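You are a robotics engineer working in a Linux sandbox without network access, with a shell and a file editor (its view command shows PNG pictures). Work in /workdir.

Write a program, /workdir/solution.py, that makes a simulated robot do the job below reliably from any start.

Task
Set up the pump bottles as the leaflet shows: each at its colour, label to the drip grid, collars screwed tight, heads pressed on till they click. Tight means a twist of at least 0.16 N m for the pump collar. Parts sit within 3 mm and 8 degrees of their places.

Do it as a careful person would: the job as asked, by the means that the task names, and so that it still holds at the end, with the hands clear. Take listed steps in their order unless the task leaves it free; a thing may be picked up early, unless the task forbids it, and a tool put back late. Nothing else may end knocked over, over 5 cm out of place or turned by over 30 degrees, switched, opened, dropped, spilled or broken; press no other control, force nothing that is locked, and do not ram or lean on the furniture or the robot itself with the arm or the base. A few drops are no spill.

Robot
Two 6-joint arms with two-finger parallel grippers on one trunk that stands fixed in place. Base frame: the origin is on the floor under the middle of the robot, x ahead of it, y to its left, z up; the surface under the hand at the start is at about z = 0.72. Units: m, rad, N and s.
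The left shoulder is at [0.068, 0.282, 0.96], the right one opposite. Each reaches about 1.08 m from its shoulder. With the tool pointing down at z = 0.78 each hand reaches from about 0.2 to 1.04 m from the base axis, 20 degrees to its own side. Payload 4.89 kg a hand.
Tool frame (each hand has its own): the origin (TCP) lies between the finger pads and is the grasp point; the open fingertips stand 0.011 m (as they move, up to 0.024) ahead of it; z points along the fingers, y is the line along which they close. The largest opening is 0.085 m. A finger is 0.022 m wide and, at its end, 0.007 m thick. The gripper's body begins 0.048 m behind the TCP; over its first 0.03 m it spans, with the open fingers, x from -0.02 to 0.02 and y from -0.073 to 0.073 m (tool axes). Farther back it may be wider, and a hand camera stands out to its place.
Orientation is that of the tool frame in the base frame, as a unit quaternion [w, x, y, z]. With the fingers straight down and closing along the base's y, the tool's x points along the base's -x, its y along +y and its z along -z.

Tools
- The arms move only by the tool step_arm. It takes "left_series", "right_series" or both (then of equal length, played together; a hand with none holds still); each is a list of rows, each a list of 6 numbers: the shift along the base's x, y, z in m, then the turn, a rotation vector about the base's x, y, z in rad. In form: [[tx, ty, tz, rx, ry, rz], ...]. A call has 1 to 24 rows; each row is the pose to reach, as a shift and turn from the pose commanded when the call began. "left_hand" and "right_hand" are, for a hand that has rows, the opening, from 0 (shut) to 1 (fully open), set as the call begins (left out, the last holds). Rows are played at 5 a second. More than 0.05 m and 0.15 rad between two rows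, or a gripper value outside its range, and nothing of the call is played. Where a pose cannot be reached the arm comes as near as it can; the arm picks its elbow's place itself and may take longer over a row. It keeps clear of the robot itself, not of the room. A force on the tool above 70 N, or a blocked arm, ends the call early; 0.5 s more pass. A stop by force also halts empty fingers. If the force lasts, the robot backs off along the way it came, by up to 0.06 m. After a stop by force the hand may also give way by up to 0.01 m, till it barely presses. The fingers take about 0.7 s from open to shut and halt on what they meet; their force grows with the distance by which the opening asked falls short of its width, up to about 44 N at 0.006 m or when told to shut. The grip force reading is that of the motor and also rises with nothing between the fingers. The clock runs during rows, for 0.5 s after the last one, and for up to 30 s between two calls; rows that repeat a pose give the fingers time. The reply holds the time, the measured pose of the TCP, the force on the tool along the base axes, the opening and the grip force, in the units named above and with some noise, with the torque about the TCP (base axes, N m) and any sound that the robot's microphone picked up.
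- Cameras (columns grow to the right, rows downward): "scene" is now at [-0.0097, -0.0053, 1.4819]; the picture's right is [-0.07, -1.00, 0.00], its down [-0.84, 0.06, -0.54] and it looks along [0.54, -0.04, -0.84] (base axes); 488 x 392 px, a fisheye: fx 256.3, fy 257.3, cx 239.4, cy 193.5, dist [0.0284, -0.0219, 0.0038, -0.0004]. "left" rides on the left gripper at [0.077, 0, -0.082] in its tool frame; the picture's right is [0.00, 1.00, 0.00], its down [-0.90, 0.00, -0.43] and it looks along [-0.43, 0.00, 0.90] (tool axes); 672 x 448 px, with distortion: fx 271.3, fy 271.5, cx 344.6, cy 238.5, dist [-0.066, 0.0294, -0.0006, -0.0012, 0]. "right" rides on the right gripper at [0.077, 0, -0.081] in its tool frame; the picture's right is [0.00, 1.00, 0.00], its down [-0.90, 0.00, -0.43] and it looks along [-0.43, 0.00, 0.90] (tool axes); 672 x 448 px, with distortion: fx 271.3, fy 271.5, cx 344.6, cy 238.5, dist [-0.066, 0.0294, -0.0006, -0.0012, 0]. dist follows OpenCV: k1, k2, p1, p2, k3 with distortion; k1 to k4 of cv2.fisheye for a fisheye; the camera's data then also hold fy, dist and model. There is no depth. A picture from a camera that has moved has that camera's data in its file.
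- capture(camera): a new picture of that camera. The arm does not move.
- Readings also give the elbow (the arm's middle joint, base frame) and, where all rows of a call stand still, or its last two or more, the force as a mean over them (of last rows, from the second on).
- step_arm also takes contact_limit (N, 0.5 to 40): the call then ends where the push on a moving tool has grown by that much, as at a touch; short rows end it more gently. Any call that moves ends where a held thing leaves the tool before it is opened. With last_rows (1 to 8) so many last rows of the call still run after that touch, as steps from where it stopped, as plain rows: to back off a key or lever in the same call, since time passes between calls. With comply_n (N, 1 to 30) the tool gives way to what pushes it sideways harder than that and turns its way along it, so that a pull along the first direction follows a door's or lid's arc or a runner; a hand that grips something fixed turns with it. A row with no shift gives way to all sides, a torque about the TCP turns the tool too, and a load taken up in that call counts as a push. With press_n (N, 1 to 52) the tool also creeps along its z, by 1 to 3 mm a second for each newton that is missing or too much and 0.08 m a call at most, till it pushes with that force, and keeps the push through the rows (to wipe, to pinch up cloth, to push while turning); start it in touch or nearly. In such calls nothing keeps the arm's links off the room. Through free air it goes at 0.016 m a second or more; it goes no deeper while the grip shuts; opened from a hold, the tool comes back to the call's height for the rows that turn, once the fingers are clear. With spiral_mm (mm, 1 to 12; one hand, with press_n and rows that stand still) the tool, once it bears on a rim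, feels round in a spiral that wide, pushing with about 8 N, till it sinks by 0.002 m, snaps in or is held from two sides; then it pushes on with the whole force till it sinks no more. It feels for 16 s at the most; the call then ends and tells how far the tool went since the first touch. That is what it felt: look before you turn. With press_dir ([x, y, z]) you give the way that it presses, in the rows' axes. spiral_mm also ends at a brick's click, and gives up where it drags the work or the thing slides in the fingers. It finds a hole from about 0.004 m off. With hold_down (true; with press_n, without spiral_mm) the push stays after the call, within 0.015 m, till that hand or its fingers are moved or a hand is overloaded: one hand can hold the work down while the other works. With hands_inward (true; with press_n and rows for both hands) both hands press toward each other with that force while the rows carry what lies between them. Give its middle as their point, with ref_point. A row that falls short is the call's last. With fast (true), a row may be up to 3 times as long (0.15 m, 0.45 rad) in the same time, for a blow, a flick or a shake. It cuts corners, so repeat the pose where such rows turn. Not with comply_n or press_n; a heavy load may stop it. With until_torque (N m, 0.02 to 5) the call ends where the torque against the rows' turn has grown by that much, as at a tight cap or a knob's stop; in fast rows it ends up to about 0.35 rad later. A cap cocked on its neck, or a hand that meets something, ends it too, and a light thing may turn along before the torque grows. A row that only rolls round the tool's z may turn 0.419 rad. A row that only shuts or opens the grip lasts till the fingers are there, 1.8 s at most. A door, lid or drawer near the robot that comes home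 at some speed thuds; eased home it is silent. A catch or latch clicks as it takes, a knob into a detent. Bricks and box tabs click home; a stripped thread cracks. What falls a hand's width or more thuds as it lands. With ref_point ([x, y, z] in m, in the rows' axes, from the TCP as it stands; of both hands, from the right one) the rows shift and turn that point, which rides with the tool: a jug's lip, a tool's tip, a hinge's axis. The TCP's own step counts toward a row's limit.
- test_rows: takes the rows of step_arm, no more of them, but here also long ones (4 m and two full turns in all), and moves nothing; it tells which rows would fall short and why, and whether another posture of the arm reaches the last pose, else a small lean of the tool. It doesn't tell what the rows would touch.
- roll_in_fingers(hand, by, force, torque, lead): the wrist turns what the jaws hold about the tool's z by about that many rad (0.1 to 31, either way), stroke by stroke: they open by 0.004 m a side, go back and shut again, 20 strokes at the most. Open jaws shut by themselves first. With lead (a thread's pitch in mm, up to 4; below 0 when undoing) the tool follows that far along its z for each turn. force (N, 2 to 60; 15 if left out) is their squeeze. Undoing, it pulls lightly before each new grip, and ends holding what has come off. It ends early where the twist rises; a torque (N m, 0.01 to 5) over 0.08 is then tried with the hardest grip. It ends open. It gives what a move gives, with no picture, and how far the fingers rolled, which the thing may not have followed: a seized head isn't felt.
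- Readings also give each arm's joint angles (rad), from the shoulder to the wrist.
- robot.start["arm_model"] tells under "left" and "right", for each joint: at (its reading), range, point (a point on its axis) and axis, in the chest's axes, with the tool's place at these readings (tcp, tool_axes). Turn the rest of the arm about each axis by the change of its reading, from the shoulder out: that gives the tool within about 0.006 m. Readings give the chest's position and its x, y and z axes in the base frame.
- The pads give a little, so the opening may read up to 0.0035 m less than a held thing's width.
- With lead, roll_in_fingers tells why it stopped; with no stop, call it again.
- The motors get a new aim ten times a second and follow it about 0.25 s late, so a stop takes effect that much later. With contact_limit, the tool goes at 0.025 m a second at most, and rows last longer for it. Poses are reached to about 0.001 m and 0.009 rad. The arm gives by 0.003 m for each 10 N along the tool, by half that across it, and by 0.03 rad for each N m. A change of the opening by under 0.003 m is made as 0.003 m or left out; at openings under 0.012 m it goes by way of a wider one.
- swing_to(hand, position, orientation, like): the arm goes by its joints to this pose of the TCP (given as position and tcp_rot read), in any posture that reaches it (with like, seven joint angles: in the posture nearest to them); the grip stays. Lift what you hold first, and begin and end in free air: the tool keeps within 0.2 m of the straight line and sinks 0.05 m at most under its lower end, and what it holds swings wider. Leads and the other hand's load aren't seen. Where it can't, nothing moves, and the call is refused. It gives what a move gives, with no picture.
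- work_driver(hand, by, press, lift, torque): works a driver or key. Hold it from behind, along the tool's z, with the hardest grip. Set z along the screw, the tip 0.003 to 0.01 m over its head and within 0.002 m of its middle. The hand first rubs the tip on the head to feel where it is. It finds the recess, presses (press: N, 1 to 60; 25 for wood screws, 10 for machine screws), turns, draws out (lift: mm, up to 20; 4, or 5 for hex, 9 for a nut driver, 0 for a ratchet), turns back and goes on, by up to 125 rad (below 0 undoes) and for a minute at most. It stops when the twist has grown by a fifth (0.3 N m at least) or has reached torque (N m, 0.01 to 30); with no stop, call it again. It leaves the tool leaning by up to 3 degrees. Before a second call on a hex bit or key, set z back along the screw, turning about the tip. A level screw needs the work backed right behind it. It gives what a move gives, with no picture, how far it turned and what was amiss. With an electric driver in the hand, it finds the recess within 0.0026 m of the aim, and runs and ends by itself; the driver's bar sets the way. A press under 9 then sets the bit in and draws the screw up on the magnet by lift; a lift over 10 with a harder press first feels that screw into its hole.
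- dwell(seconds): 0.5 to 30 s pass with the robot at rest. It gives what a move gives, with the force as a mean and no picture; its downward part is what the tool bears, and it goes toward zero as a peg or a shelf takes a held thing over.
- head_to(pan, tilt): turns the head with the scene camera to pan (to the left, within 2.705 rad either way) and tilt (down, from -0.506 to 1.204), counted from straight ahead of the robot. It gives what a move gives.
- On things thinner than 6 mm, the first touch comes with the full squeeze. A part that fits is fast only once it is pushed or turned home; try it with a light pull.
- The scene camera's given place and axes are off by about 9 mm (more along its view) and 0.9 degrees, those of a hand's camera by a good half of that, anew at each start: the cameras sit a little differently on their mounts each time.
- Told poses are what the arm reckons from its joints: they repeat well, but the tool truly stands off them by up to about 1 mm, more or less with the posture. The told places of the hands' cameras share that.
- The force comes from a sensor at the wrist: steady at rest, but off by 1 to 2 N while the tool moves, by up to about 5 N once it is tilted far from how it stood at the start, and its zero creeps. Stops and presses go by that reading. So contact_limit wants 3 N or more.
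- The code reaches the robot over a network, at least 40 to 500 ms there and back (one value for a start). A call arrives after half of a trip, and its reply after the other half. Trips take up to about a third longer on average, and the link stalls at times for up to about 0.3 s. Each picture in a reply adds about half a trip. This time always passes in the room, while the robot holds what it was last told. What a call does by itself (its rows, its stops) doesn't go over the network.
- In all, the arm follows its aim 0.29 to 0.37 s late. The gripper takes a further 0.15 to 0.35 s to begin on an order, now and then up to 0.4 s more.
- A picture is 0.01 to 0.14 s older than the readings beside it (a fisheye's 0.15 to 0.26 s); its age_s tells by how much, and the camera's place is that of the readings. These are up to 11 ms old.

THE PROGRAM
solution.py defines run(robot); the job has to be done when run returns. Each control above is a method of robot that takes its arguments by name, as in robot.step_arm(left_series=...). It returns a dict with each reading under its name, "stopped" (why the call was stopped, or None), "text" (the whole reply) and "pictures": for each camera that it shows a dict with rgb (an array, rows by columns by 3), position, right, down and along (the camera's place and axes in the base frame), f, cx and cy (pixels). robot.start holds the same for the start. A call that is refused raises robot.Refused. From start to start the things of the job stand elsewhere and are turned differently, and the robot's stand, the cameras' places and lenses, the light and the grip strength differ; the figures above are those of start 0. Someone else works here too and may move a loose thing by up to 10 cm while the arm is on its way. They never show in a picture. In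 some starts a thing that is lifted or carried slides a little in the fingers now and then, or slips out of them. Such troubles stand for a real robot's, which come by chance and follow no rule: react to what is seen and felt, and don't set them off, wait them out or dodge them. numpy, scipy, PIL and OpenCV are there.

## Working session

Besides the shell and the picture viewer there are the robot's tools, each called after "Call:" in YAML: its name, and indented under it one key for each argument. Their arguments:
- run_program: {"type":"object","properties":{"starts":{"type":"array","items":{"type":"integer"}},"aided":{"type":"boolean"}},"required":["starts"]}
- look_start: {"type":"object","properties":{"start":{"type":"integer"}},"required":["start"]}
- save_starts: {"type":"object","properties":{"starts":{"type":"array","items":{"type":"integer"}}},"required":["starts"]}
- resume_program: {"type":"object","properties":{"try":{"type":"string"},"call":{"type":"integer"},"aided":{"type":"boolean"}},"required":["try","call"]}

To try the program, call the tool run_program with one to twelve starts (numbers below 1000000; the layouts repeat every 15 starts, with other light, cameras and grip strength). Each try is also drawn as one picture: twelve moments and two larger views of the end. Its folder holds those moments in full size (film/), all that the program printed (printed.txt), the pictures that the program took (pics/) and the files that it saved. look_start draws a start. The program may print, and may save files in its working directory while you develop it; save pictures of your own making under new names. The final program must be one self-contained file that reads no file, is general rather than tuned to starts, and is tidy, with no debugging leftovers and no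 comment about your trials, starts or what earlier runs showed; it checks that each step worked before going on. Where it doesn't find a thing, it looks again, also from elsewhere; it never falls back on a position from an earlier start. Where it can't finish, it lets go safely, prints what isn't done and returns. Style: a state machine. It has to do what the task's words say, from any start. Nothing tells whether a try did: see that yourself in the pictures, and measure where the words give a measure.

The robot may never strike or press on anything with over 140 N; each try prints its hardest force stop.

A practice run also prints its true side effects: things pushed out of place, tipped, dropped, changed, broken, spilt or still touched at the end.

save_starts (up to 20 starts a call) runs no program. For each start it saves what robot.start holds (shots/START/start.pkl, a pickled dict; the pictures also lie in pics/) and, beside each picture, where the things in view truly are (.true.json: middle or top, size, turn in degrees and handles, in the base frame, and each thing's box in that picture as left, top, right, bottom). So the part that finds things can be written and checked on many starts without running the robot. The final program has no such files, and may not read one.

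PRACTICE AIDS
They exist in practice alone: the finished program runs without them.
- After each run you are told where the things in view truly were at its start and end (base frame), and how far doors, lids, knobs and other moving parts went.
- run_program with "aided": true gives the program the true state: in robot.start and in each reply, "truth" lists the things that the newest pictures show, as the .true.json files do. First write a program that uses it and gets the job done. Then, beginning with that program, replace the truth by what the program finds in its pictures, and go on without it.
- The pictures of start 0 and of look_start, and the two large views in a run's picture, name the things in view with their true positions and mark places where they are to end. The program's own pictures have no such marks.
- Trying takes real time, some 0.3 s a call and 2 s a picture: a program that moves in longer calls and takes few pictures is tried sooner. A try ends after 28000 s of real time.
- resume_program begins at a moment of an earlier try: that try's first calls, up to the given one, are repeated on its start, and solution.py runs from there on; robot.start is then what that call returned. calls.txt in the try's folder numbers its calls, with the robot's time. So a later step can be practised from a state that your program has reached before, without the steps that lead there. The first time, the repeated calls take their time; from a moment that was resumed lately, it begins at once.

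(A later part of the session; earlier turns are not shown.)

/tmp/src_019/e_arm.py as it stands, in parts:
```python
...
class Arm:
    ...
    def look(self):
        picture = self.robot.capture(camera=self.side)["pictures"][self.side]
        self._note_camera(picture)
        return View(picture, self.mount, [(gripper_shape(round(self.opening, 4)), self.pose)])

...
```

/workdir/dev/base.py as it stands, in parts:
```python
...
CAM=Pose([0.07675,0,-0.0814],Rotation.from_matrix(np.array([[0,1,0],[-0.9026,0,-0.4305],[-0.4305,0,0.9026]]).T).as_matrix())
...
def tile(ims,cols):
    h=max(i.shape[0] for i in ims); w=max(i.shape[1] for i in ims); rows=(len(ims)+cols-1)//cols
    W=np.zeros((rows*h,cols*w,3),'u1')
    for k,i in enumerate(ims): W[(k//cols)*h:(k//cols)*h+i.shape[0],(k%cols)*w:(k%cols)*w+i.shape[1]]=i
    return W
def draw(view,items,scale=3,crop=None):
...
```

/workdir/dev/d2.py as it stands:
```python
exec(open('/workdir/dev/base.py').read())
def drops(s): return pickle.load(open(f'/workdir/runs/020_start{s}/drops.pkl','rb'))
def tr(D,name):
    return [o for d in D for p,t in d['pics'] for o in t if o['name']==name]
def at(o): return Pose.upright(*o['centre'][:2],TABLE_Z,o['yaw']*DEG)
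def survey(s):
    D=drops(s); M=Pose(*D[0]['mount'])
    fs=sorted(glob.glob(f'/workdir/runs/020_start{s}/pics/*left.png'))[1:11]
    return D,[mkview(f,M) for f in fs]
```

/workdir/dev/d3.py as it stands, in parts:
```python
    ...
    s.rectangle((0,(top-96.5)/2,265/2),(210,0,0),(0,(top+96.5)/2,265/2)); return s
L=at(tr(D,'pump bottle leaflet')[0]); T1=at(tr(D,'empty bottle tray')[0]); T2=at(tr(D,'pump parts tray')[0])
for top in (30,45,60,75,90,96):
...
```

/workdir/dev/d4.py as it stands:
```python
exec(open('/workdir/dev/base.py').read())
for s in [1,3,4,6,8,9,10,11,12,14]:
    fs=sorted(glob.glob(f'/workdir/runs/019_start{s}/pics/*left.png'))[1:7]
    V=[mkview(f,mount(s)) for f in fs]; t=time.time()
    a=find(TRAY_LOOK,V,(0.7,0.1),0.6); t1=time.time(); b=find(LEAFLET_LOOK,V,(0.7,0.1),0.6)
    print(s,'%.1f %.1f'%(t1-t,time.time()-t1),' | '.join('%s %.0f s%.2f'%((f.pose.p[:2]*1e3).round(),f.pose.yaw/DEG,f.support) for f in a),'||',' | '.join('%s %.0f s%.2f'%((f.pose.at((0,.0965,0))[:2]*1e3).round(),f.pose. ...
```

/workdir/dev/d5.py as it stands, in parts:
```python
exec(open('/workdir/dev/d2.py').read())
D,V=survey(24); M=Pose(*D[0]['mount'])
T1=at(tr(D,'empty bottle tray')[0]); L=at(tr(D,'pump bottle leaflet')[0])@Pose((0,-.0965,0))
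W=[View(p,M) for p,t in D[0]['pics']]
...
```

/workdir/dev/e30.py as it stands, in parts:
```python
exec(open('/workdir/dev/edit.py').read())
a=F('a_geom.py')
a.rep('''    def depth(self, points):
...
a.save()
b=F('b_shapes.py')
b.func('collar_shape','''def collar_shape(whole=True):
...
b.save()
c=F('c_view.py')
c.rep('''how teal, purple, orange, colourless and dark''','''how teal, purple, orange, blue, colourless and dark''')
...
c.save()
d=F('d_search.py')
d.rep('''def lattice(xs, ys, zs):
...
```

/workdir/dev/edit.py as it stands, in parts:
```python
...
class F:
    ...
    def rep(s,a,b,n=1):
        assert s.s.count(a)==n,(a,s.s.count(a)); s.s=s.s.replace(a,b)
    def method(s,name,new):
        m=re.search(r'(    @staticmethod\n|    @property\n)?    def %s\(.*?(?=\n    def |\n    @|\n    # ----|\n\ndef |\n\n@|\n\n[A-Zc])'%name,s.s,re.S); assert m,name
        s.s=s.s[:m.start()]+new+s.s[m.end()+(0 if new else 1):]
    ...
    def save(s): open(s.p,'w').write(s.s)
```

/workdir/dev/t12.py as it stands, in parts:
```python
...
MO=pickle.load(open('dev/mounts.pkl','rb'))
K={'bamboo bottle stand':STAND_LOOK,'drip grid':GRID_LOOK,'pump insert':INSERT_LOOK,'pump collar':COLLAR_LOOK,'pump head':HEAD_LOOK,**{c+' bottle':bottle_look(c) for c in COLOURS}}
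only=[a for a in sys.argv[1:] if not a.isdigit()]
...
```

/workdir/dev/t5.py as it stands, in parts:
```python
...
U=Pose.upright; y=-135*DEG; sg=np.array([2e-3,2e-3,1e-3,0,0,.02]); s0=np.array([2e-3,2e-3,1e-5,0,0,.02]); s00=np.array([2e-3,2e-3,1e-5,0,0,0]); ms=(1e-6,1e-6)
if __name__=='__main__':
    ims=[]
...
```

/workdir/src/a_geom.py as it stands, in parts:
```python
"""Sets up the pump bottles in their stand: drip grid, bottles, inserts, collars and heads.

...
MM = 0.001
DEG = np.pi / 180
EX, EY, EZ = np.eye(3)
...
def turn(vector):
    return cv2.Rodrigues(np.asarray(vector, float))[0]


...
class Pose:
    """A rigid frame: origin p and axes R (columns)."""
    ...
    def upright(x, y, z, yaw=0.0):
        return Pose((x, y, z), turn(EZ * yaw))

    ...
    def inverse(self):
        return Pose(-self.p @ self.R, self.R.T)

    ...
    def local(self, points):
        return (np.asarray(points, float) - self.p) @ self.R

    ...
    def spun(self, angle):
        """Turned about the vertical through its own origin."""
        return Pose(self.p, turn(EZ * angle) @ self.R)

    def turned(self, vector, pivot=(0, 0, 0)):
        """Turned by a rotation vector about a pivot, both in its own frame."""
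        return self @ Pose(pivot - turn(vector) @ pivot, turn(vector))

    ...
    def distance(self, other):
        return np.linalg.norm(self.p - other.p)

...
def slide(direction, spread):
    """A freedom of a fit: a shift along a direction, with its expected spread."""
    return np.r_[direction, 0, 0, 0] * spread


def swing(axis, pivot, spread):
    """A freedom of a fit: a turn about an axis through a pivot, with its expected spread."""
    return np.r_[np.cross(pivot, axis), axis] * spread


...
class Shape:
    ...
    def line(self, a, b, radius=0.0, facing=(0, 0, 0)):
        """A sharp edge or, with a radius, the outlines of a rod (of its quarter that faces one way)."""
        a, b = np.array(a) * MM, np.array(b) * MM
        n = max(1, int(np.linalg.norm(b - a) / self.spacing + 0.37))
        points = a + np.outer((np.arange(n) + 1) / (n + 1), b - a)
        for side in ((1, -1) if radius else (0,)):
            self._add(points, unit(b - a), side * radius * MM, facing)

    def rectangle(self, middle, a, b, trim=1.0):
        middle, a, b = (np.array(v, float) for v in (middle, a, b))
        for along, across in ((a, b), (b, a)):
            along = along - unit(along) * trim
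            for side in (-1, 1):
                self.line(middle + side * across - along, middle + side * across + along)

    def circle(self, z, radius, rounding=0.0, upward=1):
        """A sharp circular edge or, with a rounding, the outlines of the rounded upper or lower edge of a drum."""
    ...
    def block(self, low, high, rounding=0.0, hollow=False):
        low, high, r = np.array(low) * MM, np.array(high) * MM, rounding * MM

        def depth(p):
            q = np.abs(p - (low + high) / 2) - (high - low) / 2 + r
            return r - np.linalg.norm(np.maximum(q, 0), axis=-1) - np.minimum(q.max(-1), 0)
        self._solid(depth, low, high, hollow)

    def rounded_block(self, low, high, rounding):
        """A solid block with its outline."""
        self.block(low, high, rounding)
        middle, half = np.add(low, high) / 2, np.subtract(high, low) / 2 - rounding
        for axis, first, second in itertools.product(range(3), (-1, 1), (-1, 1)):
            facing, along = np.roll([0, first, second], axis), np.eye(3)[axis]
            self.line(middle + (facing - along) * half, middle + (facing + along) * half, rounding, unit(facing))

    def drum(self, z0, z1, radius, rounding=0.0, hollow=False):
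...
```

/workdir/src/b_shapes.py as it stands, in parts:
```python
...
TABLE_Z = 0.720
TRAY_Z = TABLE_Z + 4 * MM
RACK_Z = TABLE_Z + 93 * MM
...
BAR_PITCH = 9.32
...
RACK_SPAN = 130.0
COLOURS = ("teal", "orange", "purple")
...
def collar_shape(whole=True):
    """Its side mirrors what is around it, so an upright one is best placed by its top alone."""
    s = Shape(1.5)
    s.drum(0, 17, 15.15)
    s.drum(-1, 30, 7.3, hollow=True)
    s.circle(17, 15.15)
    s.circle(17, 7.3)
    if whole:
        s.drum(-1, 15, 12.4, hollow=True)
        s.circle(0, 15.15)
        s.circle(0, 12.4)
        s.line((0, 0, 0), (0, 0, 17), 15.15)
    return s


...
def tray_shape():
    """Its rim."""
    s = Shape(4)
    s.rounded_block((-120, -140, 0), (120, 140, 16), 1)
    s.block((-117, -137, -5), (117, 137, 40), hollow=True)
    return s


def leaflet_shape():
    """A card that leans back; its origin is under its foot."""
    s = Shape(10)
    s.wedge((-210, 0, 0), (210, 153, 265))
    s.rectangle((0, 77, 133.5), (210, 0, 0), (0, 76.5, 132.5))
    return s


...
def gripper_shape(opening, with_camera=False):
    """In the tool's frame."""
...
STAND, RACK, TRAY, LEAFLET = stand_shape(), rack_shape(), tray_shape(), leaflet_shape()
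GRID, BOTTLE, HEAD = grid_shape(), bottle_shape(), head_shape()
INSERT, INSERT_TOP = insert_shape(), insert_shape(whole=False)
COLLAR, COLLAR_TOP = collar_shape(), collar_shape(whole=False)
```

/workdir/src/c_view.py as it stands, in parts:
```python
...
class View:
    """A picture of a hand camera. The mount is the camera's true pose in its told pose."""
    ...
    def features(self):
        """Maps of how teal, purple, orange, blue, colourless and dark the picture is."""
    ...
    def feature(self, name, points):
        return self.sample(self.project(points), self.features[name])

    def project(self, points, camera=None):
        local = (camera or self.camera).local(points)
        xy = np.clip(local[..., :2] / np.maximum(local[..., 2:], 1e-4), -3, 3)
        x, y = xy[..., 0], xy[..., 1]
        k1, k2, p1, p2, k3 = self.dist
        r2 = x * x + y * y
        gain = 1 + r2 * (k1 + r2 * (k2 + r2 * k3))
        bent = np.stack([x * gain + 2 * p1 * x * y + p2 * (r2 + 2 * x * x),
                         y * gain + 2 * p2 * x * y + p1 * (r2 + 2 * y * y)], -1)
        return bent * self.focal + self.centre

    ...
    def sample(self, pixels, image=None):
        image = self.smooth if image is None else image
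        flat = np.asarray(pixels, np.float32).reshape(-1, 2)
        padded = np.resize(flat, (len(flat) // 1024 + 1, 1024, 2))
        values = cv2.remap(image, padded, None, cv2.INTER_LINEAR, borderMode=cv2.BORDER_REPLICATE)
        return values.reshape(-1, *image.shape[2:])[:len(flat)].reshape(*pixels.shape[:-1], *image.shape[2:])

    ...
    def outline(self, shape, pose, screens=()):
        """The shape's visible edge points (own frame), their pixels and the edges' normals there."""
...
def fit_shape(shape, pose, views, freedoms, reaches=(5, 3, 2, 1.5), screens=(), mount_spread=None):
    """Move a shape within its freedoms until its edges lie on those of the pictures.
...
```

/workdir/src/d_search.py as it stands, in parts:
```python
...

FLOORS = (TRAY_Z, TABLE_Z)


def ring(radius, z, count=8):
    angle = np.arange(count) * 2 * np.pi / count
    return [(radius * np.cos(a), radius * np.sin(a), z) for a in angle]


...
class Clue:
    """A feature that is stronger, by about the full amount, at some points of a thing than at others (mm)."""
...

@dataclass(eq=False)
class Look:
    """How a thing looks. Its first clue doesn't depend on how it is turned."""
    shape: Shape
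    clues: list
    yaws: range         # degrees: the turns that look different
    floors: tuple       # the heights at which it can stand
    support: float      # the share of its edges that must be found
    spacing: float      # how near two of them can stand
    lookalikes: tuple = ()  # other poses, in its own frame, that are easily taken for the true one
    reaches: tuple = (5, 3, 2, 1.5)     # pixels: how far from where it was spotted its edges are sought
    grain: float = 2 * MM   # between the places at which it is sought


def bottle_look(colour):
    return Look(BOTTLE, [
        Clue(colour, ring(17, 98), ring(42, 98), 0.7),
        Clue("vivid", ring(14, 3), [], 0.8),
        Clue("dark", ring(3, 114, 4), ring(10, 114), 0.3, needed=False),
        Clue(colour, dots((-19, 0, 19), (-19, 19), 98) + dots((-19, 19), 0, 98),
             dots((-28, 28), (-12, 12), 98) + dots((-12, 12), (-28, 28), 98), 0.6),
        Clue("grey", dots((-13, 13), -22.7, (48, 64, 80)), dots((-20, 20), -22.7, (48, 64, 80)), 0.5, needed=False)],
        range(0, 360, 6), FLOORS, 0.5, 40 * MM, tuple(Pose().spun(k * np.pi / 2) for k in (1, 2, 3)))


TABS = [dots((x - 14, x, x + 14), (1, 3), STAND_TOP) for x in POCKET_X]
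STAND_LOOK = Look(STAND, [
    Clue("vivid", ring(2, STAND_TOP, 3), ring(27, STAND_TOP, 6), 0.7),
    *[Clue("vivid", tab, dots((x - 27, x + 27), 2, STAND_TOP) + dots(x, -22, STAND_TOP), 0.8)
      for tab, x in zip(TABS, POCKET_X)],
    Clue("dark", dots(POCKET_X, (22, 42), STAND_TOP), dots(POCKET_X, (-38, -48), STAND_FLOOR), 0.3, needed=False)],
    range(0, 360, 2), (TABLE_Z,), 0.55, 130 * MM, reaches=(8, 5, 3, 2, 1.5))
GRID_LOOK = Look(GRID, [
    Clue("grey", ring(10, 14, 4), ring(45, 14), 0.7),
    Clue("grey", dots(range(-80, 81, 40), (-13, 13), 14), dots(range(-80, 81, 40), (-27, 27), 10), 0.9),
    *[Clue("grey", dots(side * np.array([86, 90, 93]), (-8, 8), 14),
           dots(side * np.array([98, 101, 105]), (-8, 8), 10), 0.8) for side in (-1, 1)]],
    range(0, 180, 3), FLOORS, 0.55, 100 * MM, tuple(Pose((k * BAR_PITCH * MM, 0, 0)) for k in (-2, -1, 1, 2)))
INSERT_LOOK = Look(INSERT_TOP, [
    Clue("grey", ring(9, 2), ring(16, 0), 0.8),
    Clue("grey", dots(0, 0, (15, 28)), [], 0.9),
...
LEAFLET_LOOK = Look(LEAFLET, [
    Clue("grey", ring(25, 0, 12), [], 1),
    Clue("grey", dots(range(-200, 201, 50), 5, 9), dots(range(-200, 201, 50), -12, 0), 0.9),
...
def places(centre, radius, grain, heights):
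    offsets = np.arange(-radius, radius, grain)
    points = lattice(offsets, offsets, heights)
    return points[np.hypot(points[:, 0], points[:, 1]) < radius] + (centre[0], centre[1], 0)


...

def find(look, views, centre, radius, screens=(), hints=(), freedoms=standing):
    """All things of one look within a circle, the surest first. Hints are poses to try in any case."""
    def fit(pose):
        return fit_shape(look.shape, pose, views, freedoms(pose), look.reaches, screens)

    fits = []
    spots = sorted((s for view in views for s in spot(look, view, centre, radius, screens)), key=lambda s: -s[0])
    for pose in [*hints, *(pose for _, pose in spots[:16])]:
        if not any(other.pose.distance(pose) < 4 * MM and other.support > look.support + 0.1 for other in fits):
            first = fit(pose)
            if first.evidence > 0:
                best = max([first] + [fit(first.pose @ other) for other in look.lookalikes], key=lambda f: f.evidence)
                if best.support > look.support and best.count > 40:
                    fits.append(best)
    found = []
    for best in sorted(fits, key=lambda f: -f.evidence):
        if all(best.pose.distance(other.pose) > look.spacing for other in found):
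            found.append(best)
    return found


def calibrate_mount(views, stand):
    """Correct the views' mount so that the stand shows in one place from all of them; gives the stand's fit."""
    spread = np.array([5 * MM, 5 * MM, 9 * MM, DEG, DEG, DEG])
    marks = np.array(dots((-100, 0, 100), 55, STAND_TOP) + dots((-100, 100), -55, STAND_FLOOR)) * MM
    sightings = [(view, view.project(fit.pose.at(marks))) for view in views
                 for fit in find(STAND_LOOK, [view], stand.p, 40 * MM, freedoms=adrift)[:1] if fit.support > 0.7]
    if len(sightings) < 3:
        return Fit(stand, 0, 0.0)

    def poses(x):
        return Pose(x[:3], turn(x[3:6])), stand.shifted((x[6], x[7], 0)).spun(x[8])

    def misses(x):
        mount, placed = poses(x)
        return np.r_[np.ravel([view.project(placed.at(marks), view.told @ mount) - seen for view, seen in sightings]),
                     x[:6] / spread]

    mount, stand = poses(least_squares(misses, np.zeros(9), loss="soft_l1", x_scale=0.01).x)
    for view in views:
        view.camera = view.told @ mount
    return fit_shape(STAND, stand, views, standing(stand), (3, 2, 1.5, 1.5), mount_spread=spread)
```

View /tmp/m.png

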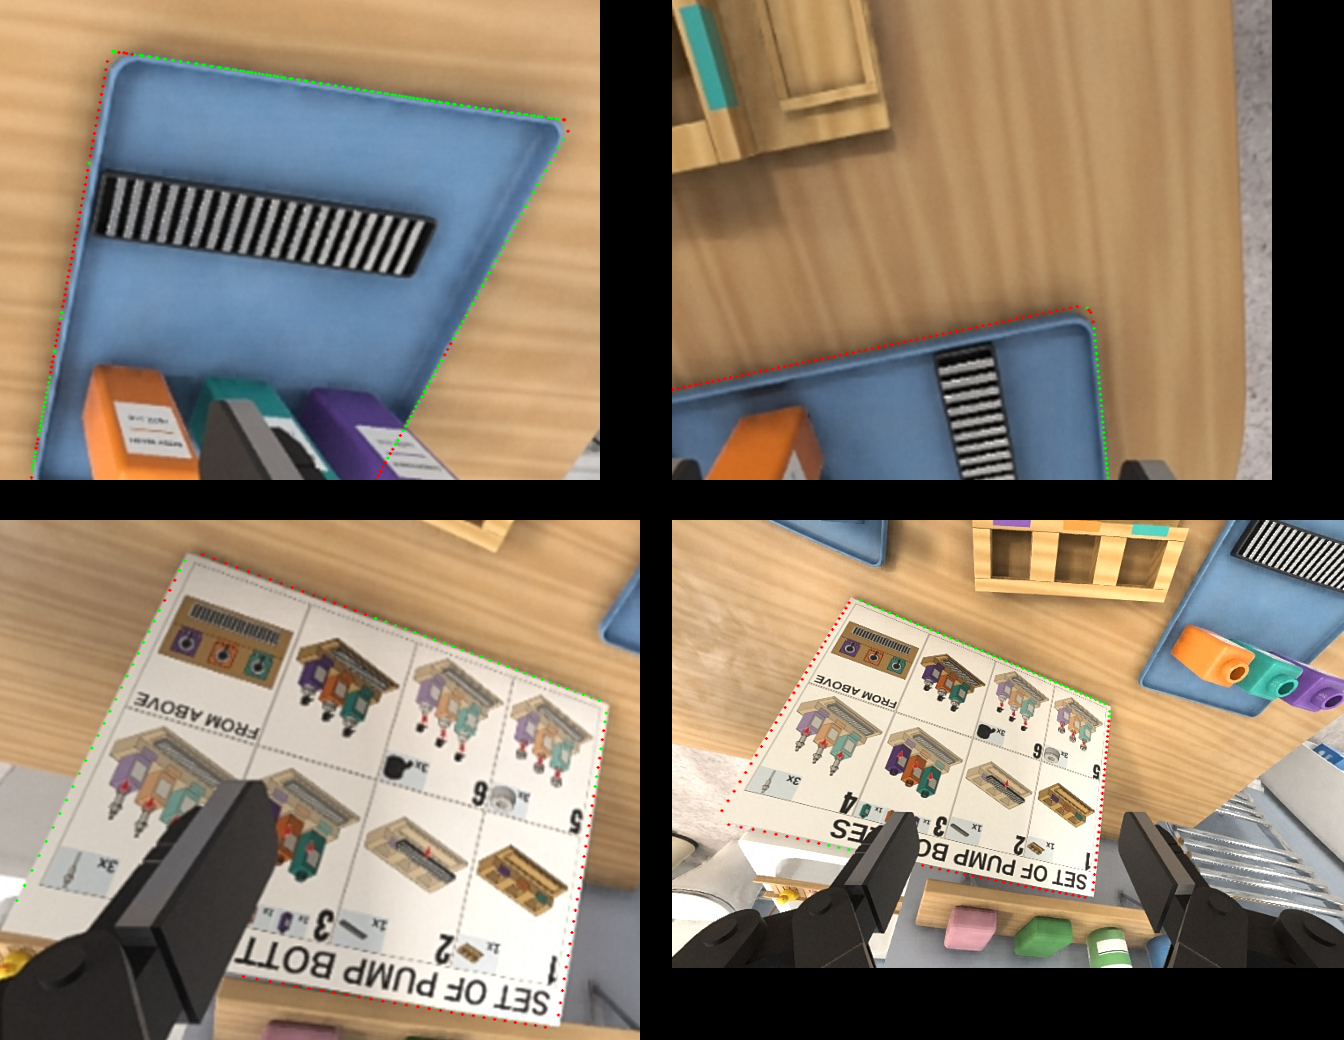

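```bash
cd /workdir && cat > dev/e31.py <<'E'
exec(open('/workdir/dev/edit.py').read())
b=F('b_shapes.py')
b.rep('''    s.rounded_block((-120, -140, 0), (120, 140, 16), 1)
    s.block((-117, -137, -5), (117, 137, 40), hollow=True)
''','''    s.block((-120, -140, 0), (120, 140, 16))
    s.block((-116, -136, -5), (116, 136, 40), hollow=True)
    s.rectangle((0, 0, 15.7), (120, 0, 0), (0, 140, 0), trim=12)
''')
b.rep('''    s.rectangle((0, 77, 133.5), (210, 0, 0), (0, 76.5, 132.5))''','''    s.rectangle((0, 76.5, 133.5), (210, 0, 0), (0, 76.5, 131.5))''')
b.save()
d=F('d_search.py')
d.rep('''    Clue("grey", ring(25, 0, 12), [], 1),''','''    Clue("grey", ring(2, 14, 3), ring(45, 14, 12), 0.5),''')
d.s=d.s.replace('''def calibrate_mount(''','''@dataclass(eq=False)
class Tumbled:
    """How a thing looks that may have fallen. Angles are in degrees."""
    shape: Shape
    feature: str
    thickness: float
    rests: list         # the ways in which it can lie: how far its axis leans, and its spin about that axis
    lookalikes: list    # turns about its own middle that are easily missed
    support: float = 0.55

    @cached_property
    def turns(self):
        angles = [(yaw, lean, spin) for yaw in range(0, 360, 12) for lean, spin in self.rests]
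        return Rotation.from_euler("ZYZ", angles, degrees=True).as_matrix()

    @cached_property
    def probes(self):
        """Points within the shape and around it, from its middle, with weights that set one against the other."""
        points = np.random.default_rng(0).uniform(self.shape.low - 9 * MM, self.shape.high + 9 * MM, (20000, 3))
        depth = self.shape.depth(points)
        inside, outside = points[depth > 0.5 * MM][:30], points[np.abs(depth + 6 * MM) < 2 * MM][:40]
        return np.vstack([inside, outside]) - self.shape.middle, np.r_[np.ones(30) / 30, -np.ones(40) / 40]

    def spot(self, views, centre, radius, screens):
        """Poses that suit the patches of its colour that no known thing accounts for."""
        middles = places(centre, radius, 3 * MM, np.arange(TABLE_Z + 7 * MM, RACK_Z, 4 * MM))
        score = sum(view.patchiness(self.feature, middles, self.thickness) for view in views)
        middles = middles[np.argsort(-score)[:30000]]
        for shape, pose in screens:
            middles = middles[shape.depth(pose.local(middles)) < -3 * MM]
        probes, weights = self.probes
        poses = []
        for _ in range(6):
            near = np.linalg.norm(middles - middles[:1], axis=1) < np.linalg.norm(self.shape.high - self.shape.middle)
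            patch, middles = middles[near][:600:4], middles[~near]
            if len(patch):
                points = patch[:, None, None] + probes @ self.turns.transpose(0, 2, 1)
                ratings = sum(view.feature(self.feature, points) @ weights for view in views)
                order = np.argsort(-ratings.max(0))
                for rest in range(len(self.rests)):
                    best = order[order % len(self.rests) == rest][0]
                    pose = Pose(patch[ratings[:, best].argmax()], self.turns[best]) @ Pose(-self.shape.middle)
                    poses.append((ratings[:, best].max(), pose))
        return [pose for _, pose in sorted(poses, key=lambda rated: -rated[0])[:20]]

    def fit(self, pose, views, screens, reaches=(5, 3, 2, 1.5)):
        freedoms = [slide(axis, 3 * MM) for axis in np.eye(3)]
        freedoms += [swing(axis, pose.at(self.shape.middle), 8 * DEG) for axis in pose.R.T]
        return fit_shape(self.shape, pose, views, freedoms, reaches, screens)

    def settle(self, pose, views, screens):
        """The best fit near a pose or near one that looks like it."""
        best = self.fit(pose, views, screens, (8, 5, 3, 2, 1.5))
        if best.evidence > 0:
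            others = [best.pose.turned(np.array(vector) * DEG, self.shape.middle) for vector in self.lookalikes]
            best = max([best] + [self.fit(other, views, screens) for other in others], key=lambda fit: fit.evidence)
        return best

    def find(self, views, centre, radius, screens, hints=()):
        poses = [*hints, *self.spot(views, centre, radius, screens)]
        return distinct([self.settle(pose, views, screens) for pose in poses], self.support, self.shape, self.thickness)


def bottle_tumbled(colour):
    return Tumbled(BOTTLE, colour, 45 * MM, [(0, 0), (70, 0), (90, 0), (110, 0), (180, 0)],
                   [(0, 0, 90), (0, 0, 180), (0, 0, 270)])


GRID_TUMBLED = Tumbled(GRID, "grey", 36 * MM, [(0, 0), (15, 0), (15, 90)], [])
INSERT_TUMBLED = Tumbled(INSERT, "grey", 16 * MM, [(40, 0), (65, 0), (83, 0), (97, 0), (115, 0)], [])
COLLAR_TUMBLED = Tumbled(COLLAR, "grey", 28 * MM, [(0, 0), (90, 0)], [(0, 180, 0)])
HEAD_TUMBLED = Tumbled(HEAD, "grey", 20 * MM, [(0, 0), (90, 16), (90, 164), (180, 0)], [(0, 180, 0)])


def calibrate_mount(''')
d.rep('''                if best.support > look.support and best.count > 40:
                    fits.append(best)
    found = []
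    for best in sorted(fits, key=lambda f: -f.evidence):
        if all(best.pose.distance(other.pose) > look.spacing for other in found):
            found.append(best)
    return found
''','''                if best.count > 40:
                    fits.append(best)
    return distinct(fits, look.support, look.shape, look.spacing)
''')
d.rep('''def find(look,''','''def distinct(fits, support, shape, spacing):
    """The well supported fits, the surest first, and only one for each thing."""
    found = []
    for fit in sorted(fits, key=lambda fit: -fit.evidence):
        middle = fit.pose.at(shape.middle)
        if fit.support > support and all(np.linalg.norm(other.pose.at(shape.middle) - middle) > spacing for other in found):
            found.append(fit)
    return found


def find(look,''')
d.save()
c=F('c_view.py')
c.rep('''    def project(self, points, camera=None):''','''    def patchiness(self, name, points, size):
        """How much a feature stands out at these points as a patch of about this size."""
        spread = size * self.focal[0] / (self.camera.p[2] - points[:, 2].mean())
        inner, outer = (cv2.GaussianBlur(self.features[name], (0, 0), share * spread) for share in (0.3, 1.0))
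        pixels = self.project(points)
        return self.sample(pixels, inner - outer) * self.inside(pixels)

    def project(self, points, camera=None):''')
c.save()
E
python3 dev/e31.py && python3 dev/d4.py && cat > dev/d6.py <<'E'
exec(open('/workdir/dev/d2.py').read())
TK={'drip grid':(GRID_TUMBLED,'drip grid'),'insert':(INSERT_TUMBLED,'pump insert'),'collar':(COLLAR_TUMBLED,'pump collar'),'head':(HEAD_TUMBLED,'pump head'),**{c+' bottle':(bottle_tumbled(c),c+' bottle') for c in COLOURS}}
def scene(D,i):
    d=D[i]; M=Pose(*d['mount']); V=[]
    for p,t in d['pics']:
        v=View(p,M); v.screens=[(gripper_shape(.085),v.told@CAM.inverse())]; V.append(v)
    sc=[(STAND,Pose(*d['stand']))]+[(TRAY,at(tr(D,n)[0])) for n in ('empty bottle tray','pump parts tray')]+[(LEAFLET,at(tr(D,'pump bottle leaflet')[0])@Pose((0,-.0965,0)))]
    sc+=[(TK[n][0].shape,Pose(p,R)) for n,p,R in d['loose']]
    h=d['holes']; sc+=[(RACK, Pose.upright(*(a + b) / 2, np.arctan2(*(b - a)[1::-1]))) for a, b in itertools.combinations(h, 2) if abs(np.linalg.norm(a - b) / MM - RACK_SPAN) < 4][:1]
    return d,V,sc
if __name__=='__main__':
  only=[a for a in sys.argv[1:] if not a.isdigit()]; ims=[]
  for s in [int(a) for a in sys.argv[1:] if a.isdigit()]:
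    D=drops(s)
    for i in range(len(D)):
        if only and not any(o in D[i]['kind'] for o in only): continue
        d,V,sc=scene(D,i); K,name=TK[d['kind']]; t=time.time()
        F=K.find(V,d['at'][0],0.22,sc)
        T={tuple(o['centre']):o for p,t_ in d['pics'] for o in t_ if o['name']==name}
        T=[o for c,o in T.items() if all(np.linalg.norm(np.array(c)-Pose(p,R).at(K.shape.middle))>.01 for n,p,R in d['loose'])]
        out=[]
        for f in F[:4]:
            m=f.pose.at(K.shape.middle); e=[np.linalg.norm(m-o['centre']) for o in T]+[9]; k=int(np.argmin(e))
            out.append('s%.2f n%d l%.0f'%(f.support,f.count,f.pose.lean/DEG)+(' (%.0fmm l%d)'%(e[k]*1e3,T[k]['tilt']) if e[k]<.03 else ' FALSE'))
        print(s,i,d['kind'][:6],'%.0fs'%(time.time()-t),'true',[o['tilt'] for o in T],' | '.join(out),flush=True)
        for f in F[:1]: ims+=[cv2.resize(draw(v,[(K.shape,f.pose,sc)],4,'auto'),(200,200)) for v in V if len(v.outline(K.shape,f.pose,sc)[0])]
  cv2.imwrite('/tmp/m.png',tile(ims,8)[...,::-1])
E
python3 dev/d6.py 15 19
```

```text
1 1.9 3.3 [924. 294.] 46 s0.62 | [ 497. -122.] 45 s0.62 || [ 955. -133.] -128 s0.74
3 1.8 3.3 [1024.  393.] 46 s0.81 | [566. -54.] 48 s0.62 || [1042.  -14.] -127 s0.77
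4 1.6 3.3 [459. -16.] 43 s0.71 | [908. 406.] 50 s0.64 || [868. -36.] -139 s0.61 | [ 896. -531.] -135 s0.54 | [ 412. -517.] 135 s0.50
6 1.9 3.6 [935. 312.] 42 s0.73 | [ 493. -122.] 48 s0.60 || [ 969. -130.] -132 s0.82
8 1.9 3.9 [950. 308.] 51 s0.74 | [ 494. -121.] 43 s0.67 || [956. -83.] -131 s0.71
9 2.1 3.5 [991. 276.] 42 s0.73 | [ 533. -157.] 45 s0.63 || [ 995. -133.] -140 s0.72
10 1.8 3.7 [906. 409.] 44 s0.71 | [464. -17.] 44 s0.63 || [924. -19.] -127 s0.74 | [ 878. -550.] -135 s0.59
11 2.1 3.9 [1014.  320.] 56 s0.72 | [ 562. -122.] 50 s0.57 || [1000. -129.] -134 s0.75
12 2.0 3.6 [958. 258.] 43 s0.80 | [ 532. -158.] 45 s0.56 || [1001. -142.] -140 s0.76
14 2.0 3.7 [953. 370.] 41 s0.65 | [462. -87.] 45 s0.53 || [ 897. -115.] -132 s0.67
15 0 drip g 3s true [0] s0.87 n612 l1 (14mm l0) | s0.77 n604 l1 FALSE | s0.73 n592 l1 FALSE
15 1 orange 3s true [90] s0.60 n413 l89 (15mm l90)
15 2 teal b 4s true [90] 
15 3 purple 3s true [90] 
15 4 insert 3s true [83] s0.87 n432 l82 (1mm l83)
15 5 insert 3s true [83, 115] s0.96 n380 l115 (2mm l115) | s0.88 n426 l82 (2mm l83)
15 6 insert 3s true [83, 115, 97] s0.89 n445 l83 (1mm l83) | s0.91 n336 l115 (1mm l115) | s0.60 n205 l112 (10mm l97)
15 7 collar 1s true [90] s0.60 n151 l90 FALSE
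15 8 collar 2s true [90, 180] s0.67 n291 l12 (19mm l180) | s0.63 n323 l82 FALSE | s0.62 n196 l92 FALSE
15 9 collar 1s true [90, 90, 180] s0.60 n266 l14 (17mm l180)
15 10 head 2s true [90] s0.63 n177 l92 (3mm l90) | s0.59 n174 l161 FALSE
15 11 head 2s true [90, 90] s0.88 n177 l90 (1mm l90) | s0.64 n177 l91 FALSE | s0.58 n140 l106 FALSE
15 12 head 2s true [90, 90, 90] s0.81 n180 l92 (16mm l90) | s0.70 n117 l88 FALSE | s0.56 n172 l80 FALSE | s0.56 n136 l106 FALSE
19 0 drip g 2s true [0] s0.75 n606 l2 FALSE | s0.73 n602 l1 FALSE
19 1 orange 3s true [0] s0.85 n273 l180 (16mm l0)
19 2 teal b 3s true [0] 
19 3 purple 3s true [97] s0.97 n200 l98 (2mm l97)
19 4 insert 3s true [0] 
19 5 insert 3s true [83, 0] s0.88 n447 l82 (1mm l83)
19 6 insert 3s true [83, 0, 96] s0.91 n443 l95 (2mm l96) | s0.86 n453 l85 (2mm l83)
19 7 collar 1s true [0] s0.64 n344 l89 FALSE | s0.66 n324 l85 FALSE
19 8 collar 2s true [0, 0] s0.62 n343 l97 FALSE | s0.57 n323 l90 FALSE
19 9 collar 1s true [0, 0, 0] s0.77 n297 l88 FALSE | s0.56 n343 l88 FALSE
19 10 head 2s true [180] s0.91 n175 l179 (2mm l180) | s0.76 n119 l11 FALSE | s0.59 n158 l160 FALSE
19 11 head 2s true [173, 180] s0.57 n169 l6 FALSE
19 12 head 2s true [173, 180, 180] s0.58 n191 l95 FALSE | s0.56 n162 l88 FALSE
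```

```bash
cd /workdir && cat > dev/d7.py <<'E'
__name__='x'
exec(open('/workdir/dev/d6.py').read())
ims=[]
for s,i in ((15,7),(15,8),(15,9),(19,7),(19,9),(24,7),(24,9),(17,7),(17,8),(17,9)):
    D=drops(s); d,V,sc=scene(D,i); K,name=TK[d['kind']]
    old={tuple(o['centre']) for p,t_ in D[i-1]['pics'] for o in t_ if o['name']==name}
    T=[o for p,t_ in d['pics'] for o in t_ if o['name']==name and all(np.linalg.norm(np.array(o['centre'])-c)>.005 for c in old)]
    if not T: print(s,i,'none'); continue
    o=T[0]
    fits=[K.fit(Pose(o['centre'],Rotation.from_euler('ZY',[y,o['tilt']],degrees=True).as_matrix())@Pose(-K.shape.middle),V,sc) for y in range(0,360,15 if 5<o['tilt']<175 else 360)]
    f=max(fits,key=lambda f:f.evidence); print(s,i,o['tilt'],f.count,round(f.support,2),((f.pose.at(K.shape.middle)-o['centre'])*1e3).round(1),round(f.pose.lean/DEG))
    for v in V:
        c=v.project(np.array(o['centre'])).astype(int); crop=(max(c[0]-26,0),max(c[1]-26,0),c[0]+26,c[1]+26)
        ims+=[draw(v,[],4,crop),draw(v,[(K.shape,f.pose,sc)],4,crop)]
cv2.imwrite('/tmp/m.png',tile(ims,8)[...,::-1])
E
python3 dev/d7.py
```

```text
15 7 90 304 0.78 [-0.7 -0.7  0.9] 91
15 8 180 367 0.56 [-0.8  0.2  2.3] 178
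15 9 90 206 0.78 [-0.6 -4.3  0. ] 104
19 7 0 242 0.88 [-1.3 -0.1  0.2] 3
19 9 0 289 0.87 [-0.3 -0.9 -1. ] 4
24 7 148 303 0.56 [1.  1.1 3.3] 148
24 9 180 380 0.56 [0.2 0.4 1.1] 178
17 7 none
17 8 none
17 9 none
```

View /tmp/m.png

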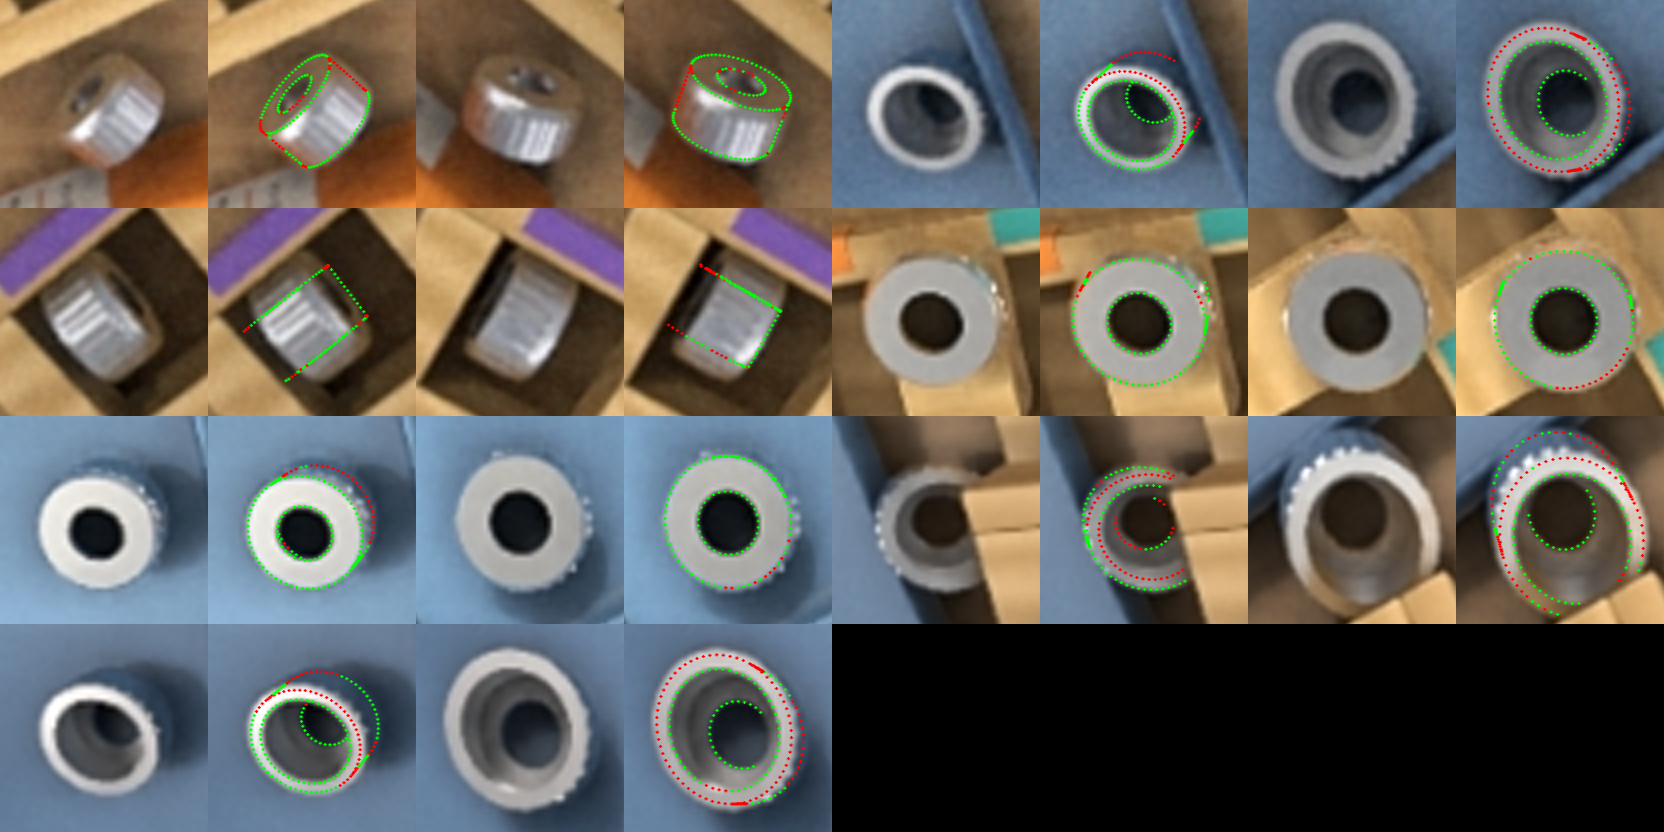

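```bash
cd /workdir && cat > dev/e32.py <<'E'
exec(open('/workdir/dev/edit.py').read())
b=F('b_shapes.py')
b.rep('''        s.drum(-1, 15, 12.4, hollow=True)
        s.circle(0, 15.15)
        s.circle(0, 12.4)
        s.line((0, 0, 0), (0, 0, 17), 15.15)
''','''        s.drum(0, 16, 16.1)
        s.drum(-1, 15, 12.6, hollow=True)
        s.circle(0, 16.1)
        s.circle(0, 12.6)
''')
b.save()
d=F('d_search.py')
i=d.s.index('@dataclass(eq=False)\nclass Tumbled'); j=d.s.index('def calibrate_mount(')
d.s=d.s[:i]+'''@dataclass(eq=False)
class Tumbled:
    """How a thing looks that may have fallen. Angles are in degrees."""
    shape: Shape
    feature: str
    thickness: float
    rests: list         # the ways in which it can lie: how far its axis leans, and its spin about that axis
    lookalikes: tuple
    mirrors: bool = False   # only its upper side shows its own colour
    support: float = 0.6

    @cached_property
    def turns(self):
        angles = [(yaw, lean, spin) for lean, spin in self.rests for yaw in range(0, 360, 12)]
        return Rotation.from_euler("ZYZ", angles, degrees=True).as_matrix()

    @cached_property
    def probes(self):
        """For each turn, points within the shape and around it, from its middle."""
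        points = np.random.default_rng(0).uniform(self.shape.low - 9 * MM, self.shape.high + 9 * MM, (30000, 3))
        depth = self.shape.depth(points)
        probes = []
        for axes in self.turns:
            turned = (points - self.shape.middle) @ axes.T
            shown = np.abs(turned[:, 2] - turned[depth > 0, 2].max() + 2 * MM) < (3 * MM if self.mirrors else 1)
            probes.append([turned[shown & where][:30] for where in (depth > 0.5 * MM, np.abs(depth + 6 * MM) < 2 * MM)])
        return np.array(probes)

    def spot(self, views, centre, radius, screens):
        """Poses that suit the patches of its colour that no known thing accounts for."""
        middles = places(centre, radius, 3 * MM, np.arange(TABLE_Z + 7 * MM, RACK_Z, 4 * MM))
        score = sum(view.patchiness(self.feature, middles, self.thickness) for view in views)
        middles = middles[np.argsort(-score)[:40000]]
        for shape, pose in screens:
            middles = middles[shape.depth(pose.local(middles)) < -4 * MM]
        spots = []
        for _ in range(8):
            near = np.linalg.norm(middles - middles[:1], axis=1) < np.linalg.norm(self.shape.high - self.shape.middle)
            patch, middles = middles[near][:900:3], middles[~near]
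            if len(patch):
                ratings = sum(view.feature(self.feature, patch[:, None, None, None] + self.probes).mean(-1) @ (1, -1)
                              for view in views)
                for turns in np.split(np.arange(len(self.turns)), len(self.rests)):
                    best = turns[ratings[:, turns].max(0).argmax()]
                    pose = Pose(patch[ratings[:, best].argmax()], self.turns[best]) @ Pose(-self.shape.middle)
                    spots.append((ratings[:, best].max(), pose))
        return [pose for _, pose in sorted(spots, key=lambda rated: -rated[0])[:16]]

    def fit(self, pose, views, screens, reaches=(5, 3, 2, 1.5)):
        freedoms = [slide(axis, 3 * MM) for axis in np.eye(3)]
        freedoms += [swing(axis, pose.at(self.shape.middle), 8 * DEG) for axis in pose.R.T]
        return fit_shape(self.shape, pose, views, freedoms, reaches, screens)

    def settle(self, pose, views, screens):
        """The best fit near a pose, or near one that looks like it."""
        best, last = self.fit(pose, views, screens, (8, 5, 3, 2, 1.5)), 0
        while best.evidence > last + 10:
            last = best.evidence
            others = [self.fit(best.pose @ other, views, screens) for other in self.lookalikes]
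            best = max([best] + others, key=lambda fit: fit.evidence)
        return best

    def rests_on(self, pose, things):
        """Whether it touches a floor or one of these things."""
        skin = pose.at(self.shape.skin)
        gaps = [-shape.depth(other.local(skin)).max() for shape, other in things]
        return -8 * MM < min(gaps + [skin[:, 2].min() - TRAY_Z]) < 4 * MM

    def find(self, views, centre, radius, screens, hints=()):
        fits = [self.settle(pose, views, screens) for pose in (*hints, *self.spot(views, centre, radius, screens))]
        return distinct([fit for fit in fits if self.rests_on(fit.pose, screens)], self.support, self.shape, self.thickness)


def upturned(height):
    """A thing's pose, in its own frame, when turned on its head about its y axis."""
    return Pose(EZ * height * MM, turn(EY * np.pi))


def bottle_tumbled(colour):
    return Tumbled(BOTTLE, colour, 45 * MM, [(0, 0), (70, 0), (90, 0), (110, 0)], (*QUARTER_TURNS, upturned(98)))


GRID_TUMBLED = Tumbled(GRID, "grey", 36 * MM, [(0, 0), (12, 0), (15, 90)], BAR_SHIFTS)
INSERT_TUMBLED = Tumbled(INSERT, "grey", 16 * MM, [(40, 0), (65, 0), (83, 0), (97, 0), (115, 0)], ())
COLLAR_TUMBLED = Tumbled(COLLAR, "grey", 28 * MM, [(0, 0), (90, 0), (180, 0)], (upturned(17),), mirrors=True)
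HEAD_TUMBLED = Tumbled(HEAD, "grey", 20 * MM, [(0, 0), (90, 16), (90, 164), (180, 0)], (upturned(17),))


'''+d.s[j:]
d.rep('''40 * MM, tuple(Pose().spun(k * np.pi / 2) for k in (1, 2, 3)))''','40 * MM, QUARTER_TURNS)')
d.rep('''100 * MM, tuple(Pose((k * BAR_PITCH * MM, 0, 0)) for k in (-2, -1, 1, 2)))''','100 * MM, BAR_SHIFTS)')
d.rep('''FLOORS = (TRAY_Z, TABLE_Z)
''','''FLOORS = (TRAY_Z, TABLE_Z)
QUARTER_TURNS = tuple(Pose().spun(k * np.pi / 2) for k in (1, 2, 3))
BAR_SHIFTS = tuple(Pose((k * BAR_PITCH * MM, 0, 0)) for k in (-2, -1, 1, 2))
''')
d.save()
a=F('a_geom.py'); a.method('turned',''); a.save()
E
python3 dev/e32.py && python3 dev/d7.py && (python3 dev/d6.py 24 > /tmp/o24 & python3 dev/d6.py 15 19; wait; cat /tmp/o24)
```

```text
15 7 90 264 0.83 [-0.8 -0.5  0.7] 91
15 8 180 281 0.99 [-0.8 -0.1  0.5] 178
15 9 90 247 0.81 [-1.  -0.4 -0.2] 91
19 7 0 217 0.87 [-1.5  0.   0.3] 3
19 9 0 263 0.85 [-0.9 -0.4 -0.8] 2
24 7 148 214 0.87 [0.6 0.4 0.1] 150
24 9 180 281 0.97 [ 0.1  0.1 -0.4] 178
17 7 none
17 8 none
17 9 none
15 0 drip g 8s true [0] s0.93 n612 l1 (1mm l0)
15 1 orange 4s true [90] s0.96 n377 l91 (1mm l90)
15 2 teal b 5s true [90] 
15 3 purple 4s true [90] 
15 4 insert 5s true [83] s0.86 n431 l82 (1mm l83)
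15 5 insert 5s true [83, 115] s0.96 n377 l115 (1mm l115)
15 6 insert 5s true [83, 115, 97] s0.89 n445 l83 (1mm l83) | s0.90 n339 l115 (3mm l115)
15 7 collar 3s true [90] s0.63 n240 l93 FALSE
15 8 collar 3s true [90, 180] s0.97 n280 l178 (1mm l180) | s0.76 n182 l4 FALSE | s0.67 n144 l92 FALSE
15 9 collar 3s true [90, 90, 180] s0.92 n237 l179 (3mm l180) | s0.71 n194 l85 FALSE | s0.60 n228 l101 (3mm l90)
15 10 head 3s true [90] s0.64 n168 l89 (16mm l90)
15 11 head 3s true [90, 90] s0.88 n177 l90 (1mm l90)
15 12 head 3s true [90, 90, 90] s0.99 n190 l91 (1mm l90) | s0.61 n121 l86 FALSE
19 0 drip g 9s true [0] s0.86 n608 l0 (5mm l0)
19 1 orange 4s true [0] 
19 2 teal b 4s true [0] 
19 3 purple 3s true [97] s0.96 n200 l98 (1mm l97)
19 4 insert 5s true [0] 
19 5 insert 4s true [83, 0] s0.88 n456 l83 (1mm l83)
19 6 insert 4s true [83, 0, 96] s0.91 n444 l95 (2mm l96) | s0.83 n452 l86 (3mm l83)
19 7 collar 3s true [0] s0.61 n198 l87 FALSE
19 8 collar 3s true [0, 0] s0.71 n240 l91 FALSE
19 9 collar 3s true [0, 0, 0] s0.86 n264 l2 (1mm l0)
19 10 head 2s true [180] s0.91 n175 l179 (2mm l180) | s0.65 n109 l164 FALSE
19 11 head 2s true [173, 180] 
19 12 head 2s true [173, 180, 180] s0.61 n172 l174 FALSE
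24 0 drip g 7s true [0] s0.96 n594 l1 (1mm l0)
24 1 orange 5s true [90] 
24 2 teal b 5s true [90] s0.95 n342 l91 (1mm l90)
24 3 purple 4s true [90] 
24 4 insert 6s true [0] 
24 5 insert 5s true [0, 80] s0.85 n451 l79 (1mm l80)
24 6 insert 5s true [0, 80, 86] s0.90 n433 l86 (1mm l86) | s0.62 n447 l96 (8mm l80)
24 7 collar 3s true [148] s0.65 n236 l99 FALSE
24 8 collar 3s true [180, 139] s1.00 n269 l178 (1mm l180)
24 9 collar 3s true [180, 139, 180] s0.98 n281 l177 (0mm l180)
24 10 head 3s true [86] 
24 11 head 3s true [86, 90] s0.78 n175 l93 (2mm l90)
24 12 head 3s true [86, 90, 180] s0.92 n178 l179 (2mm l180) | s0.65 n151 l88 (18mm l90)
```

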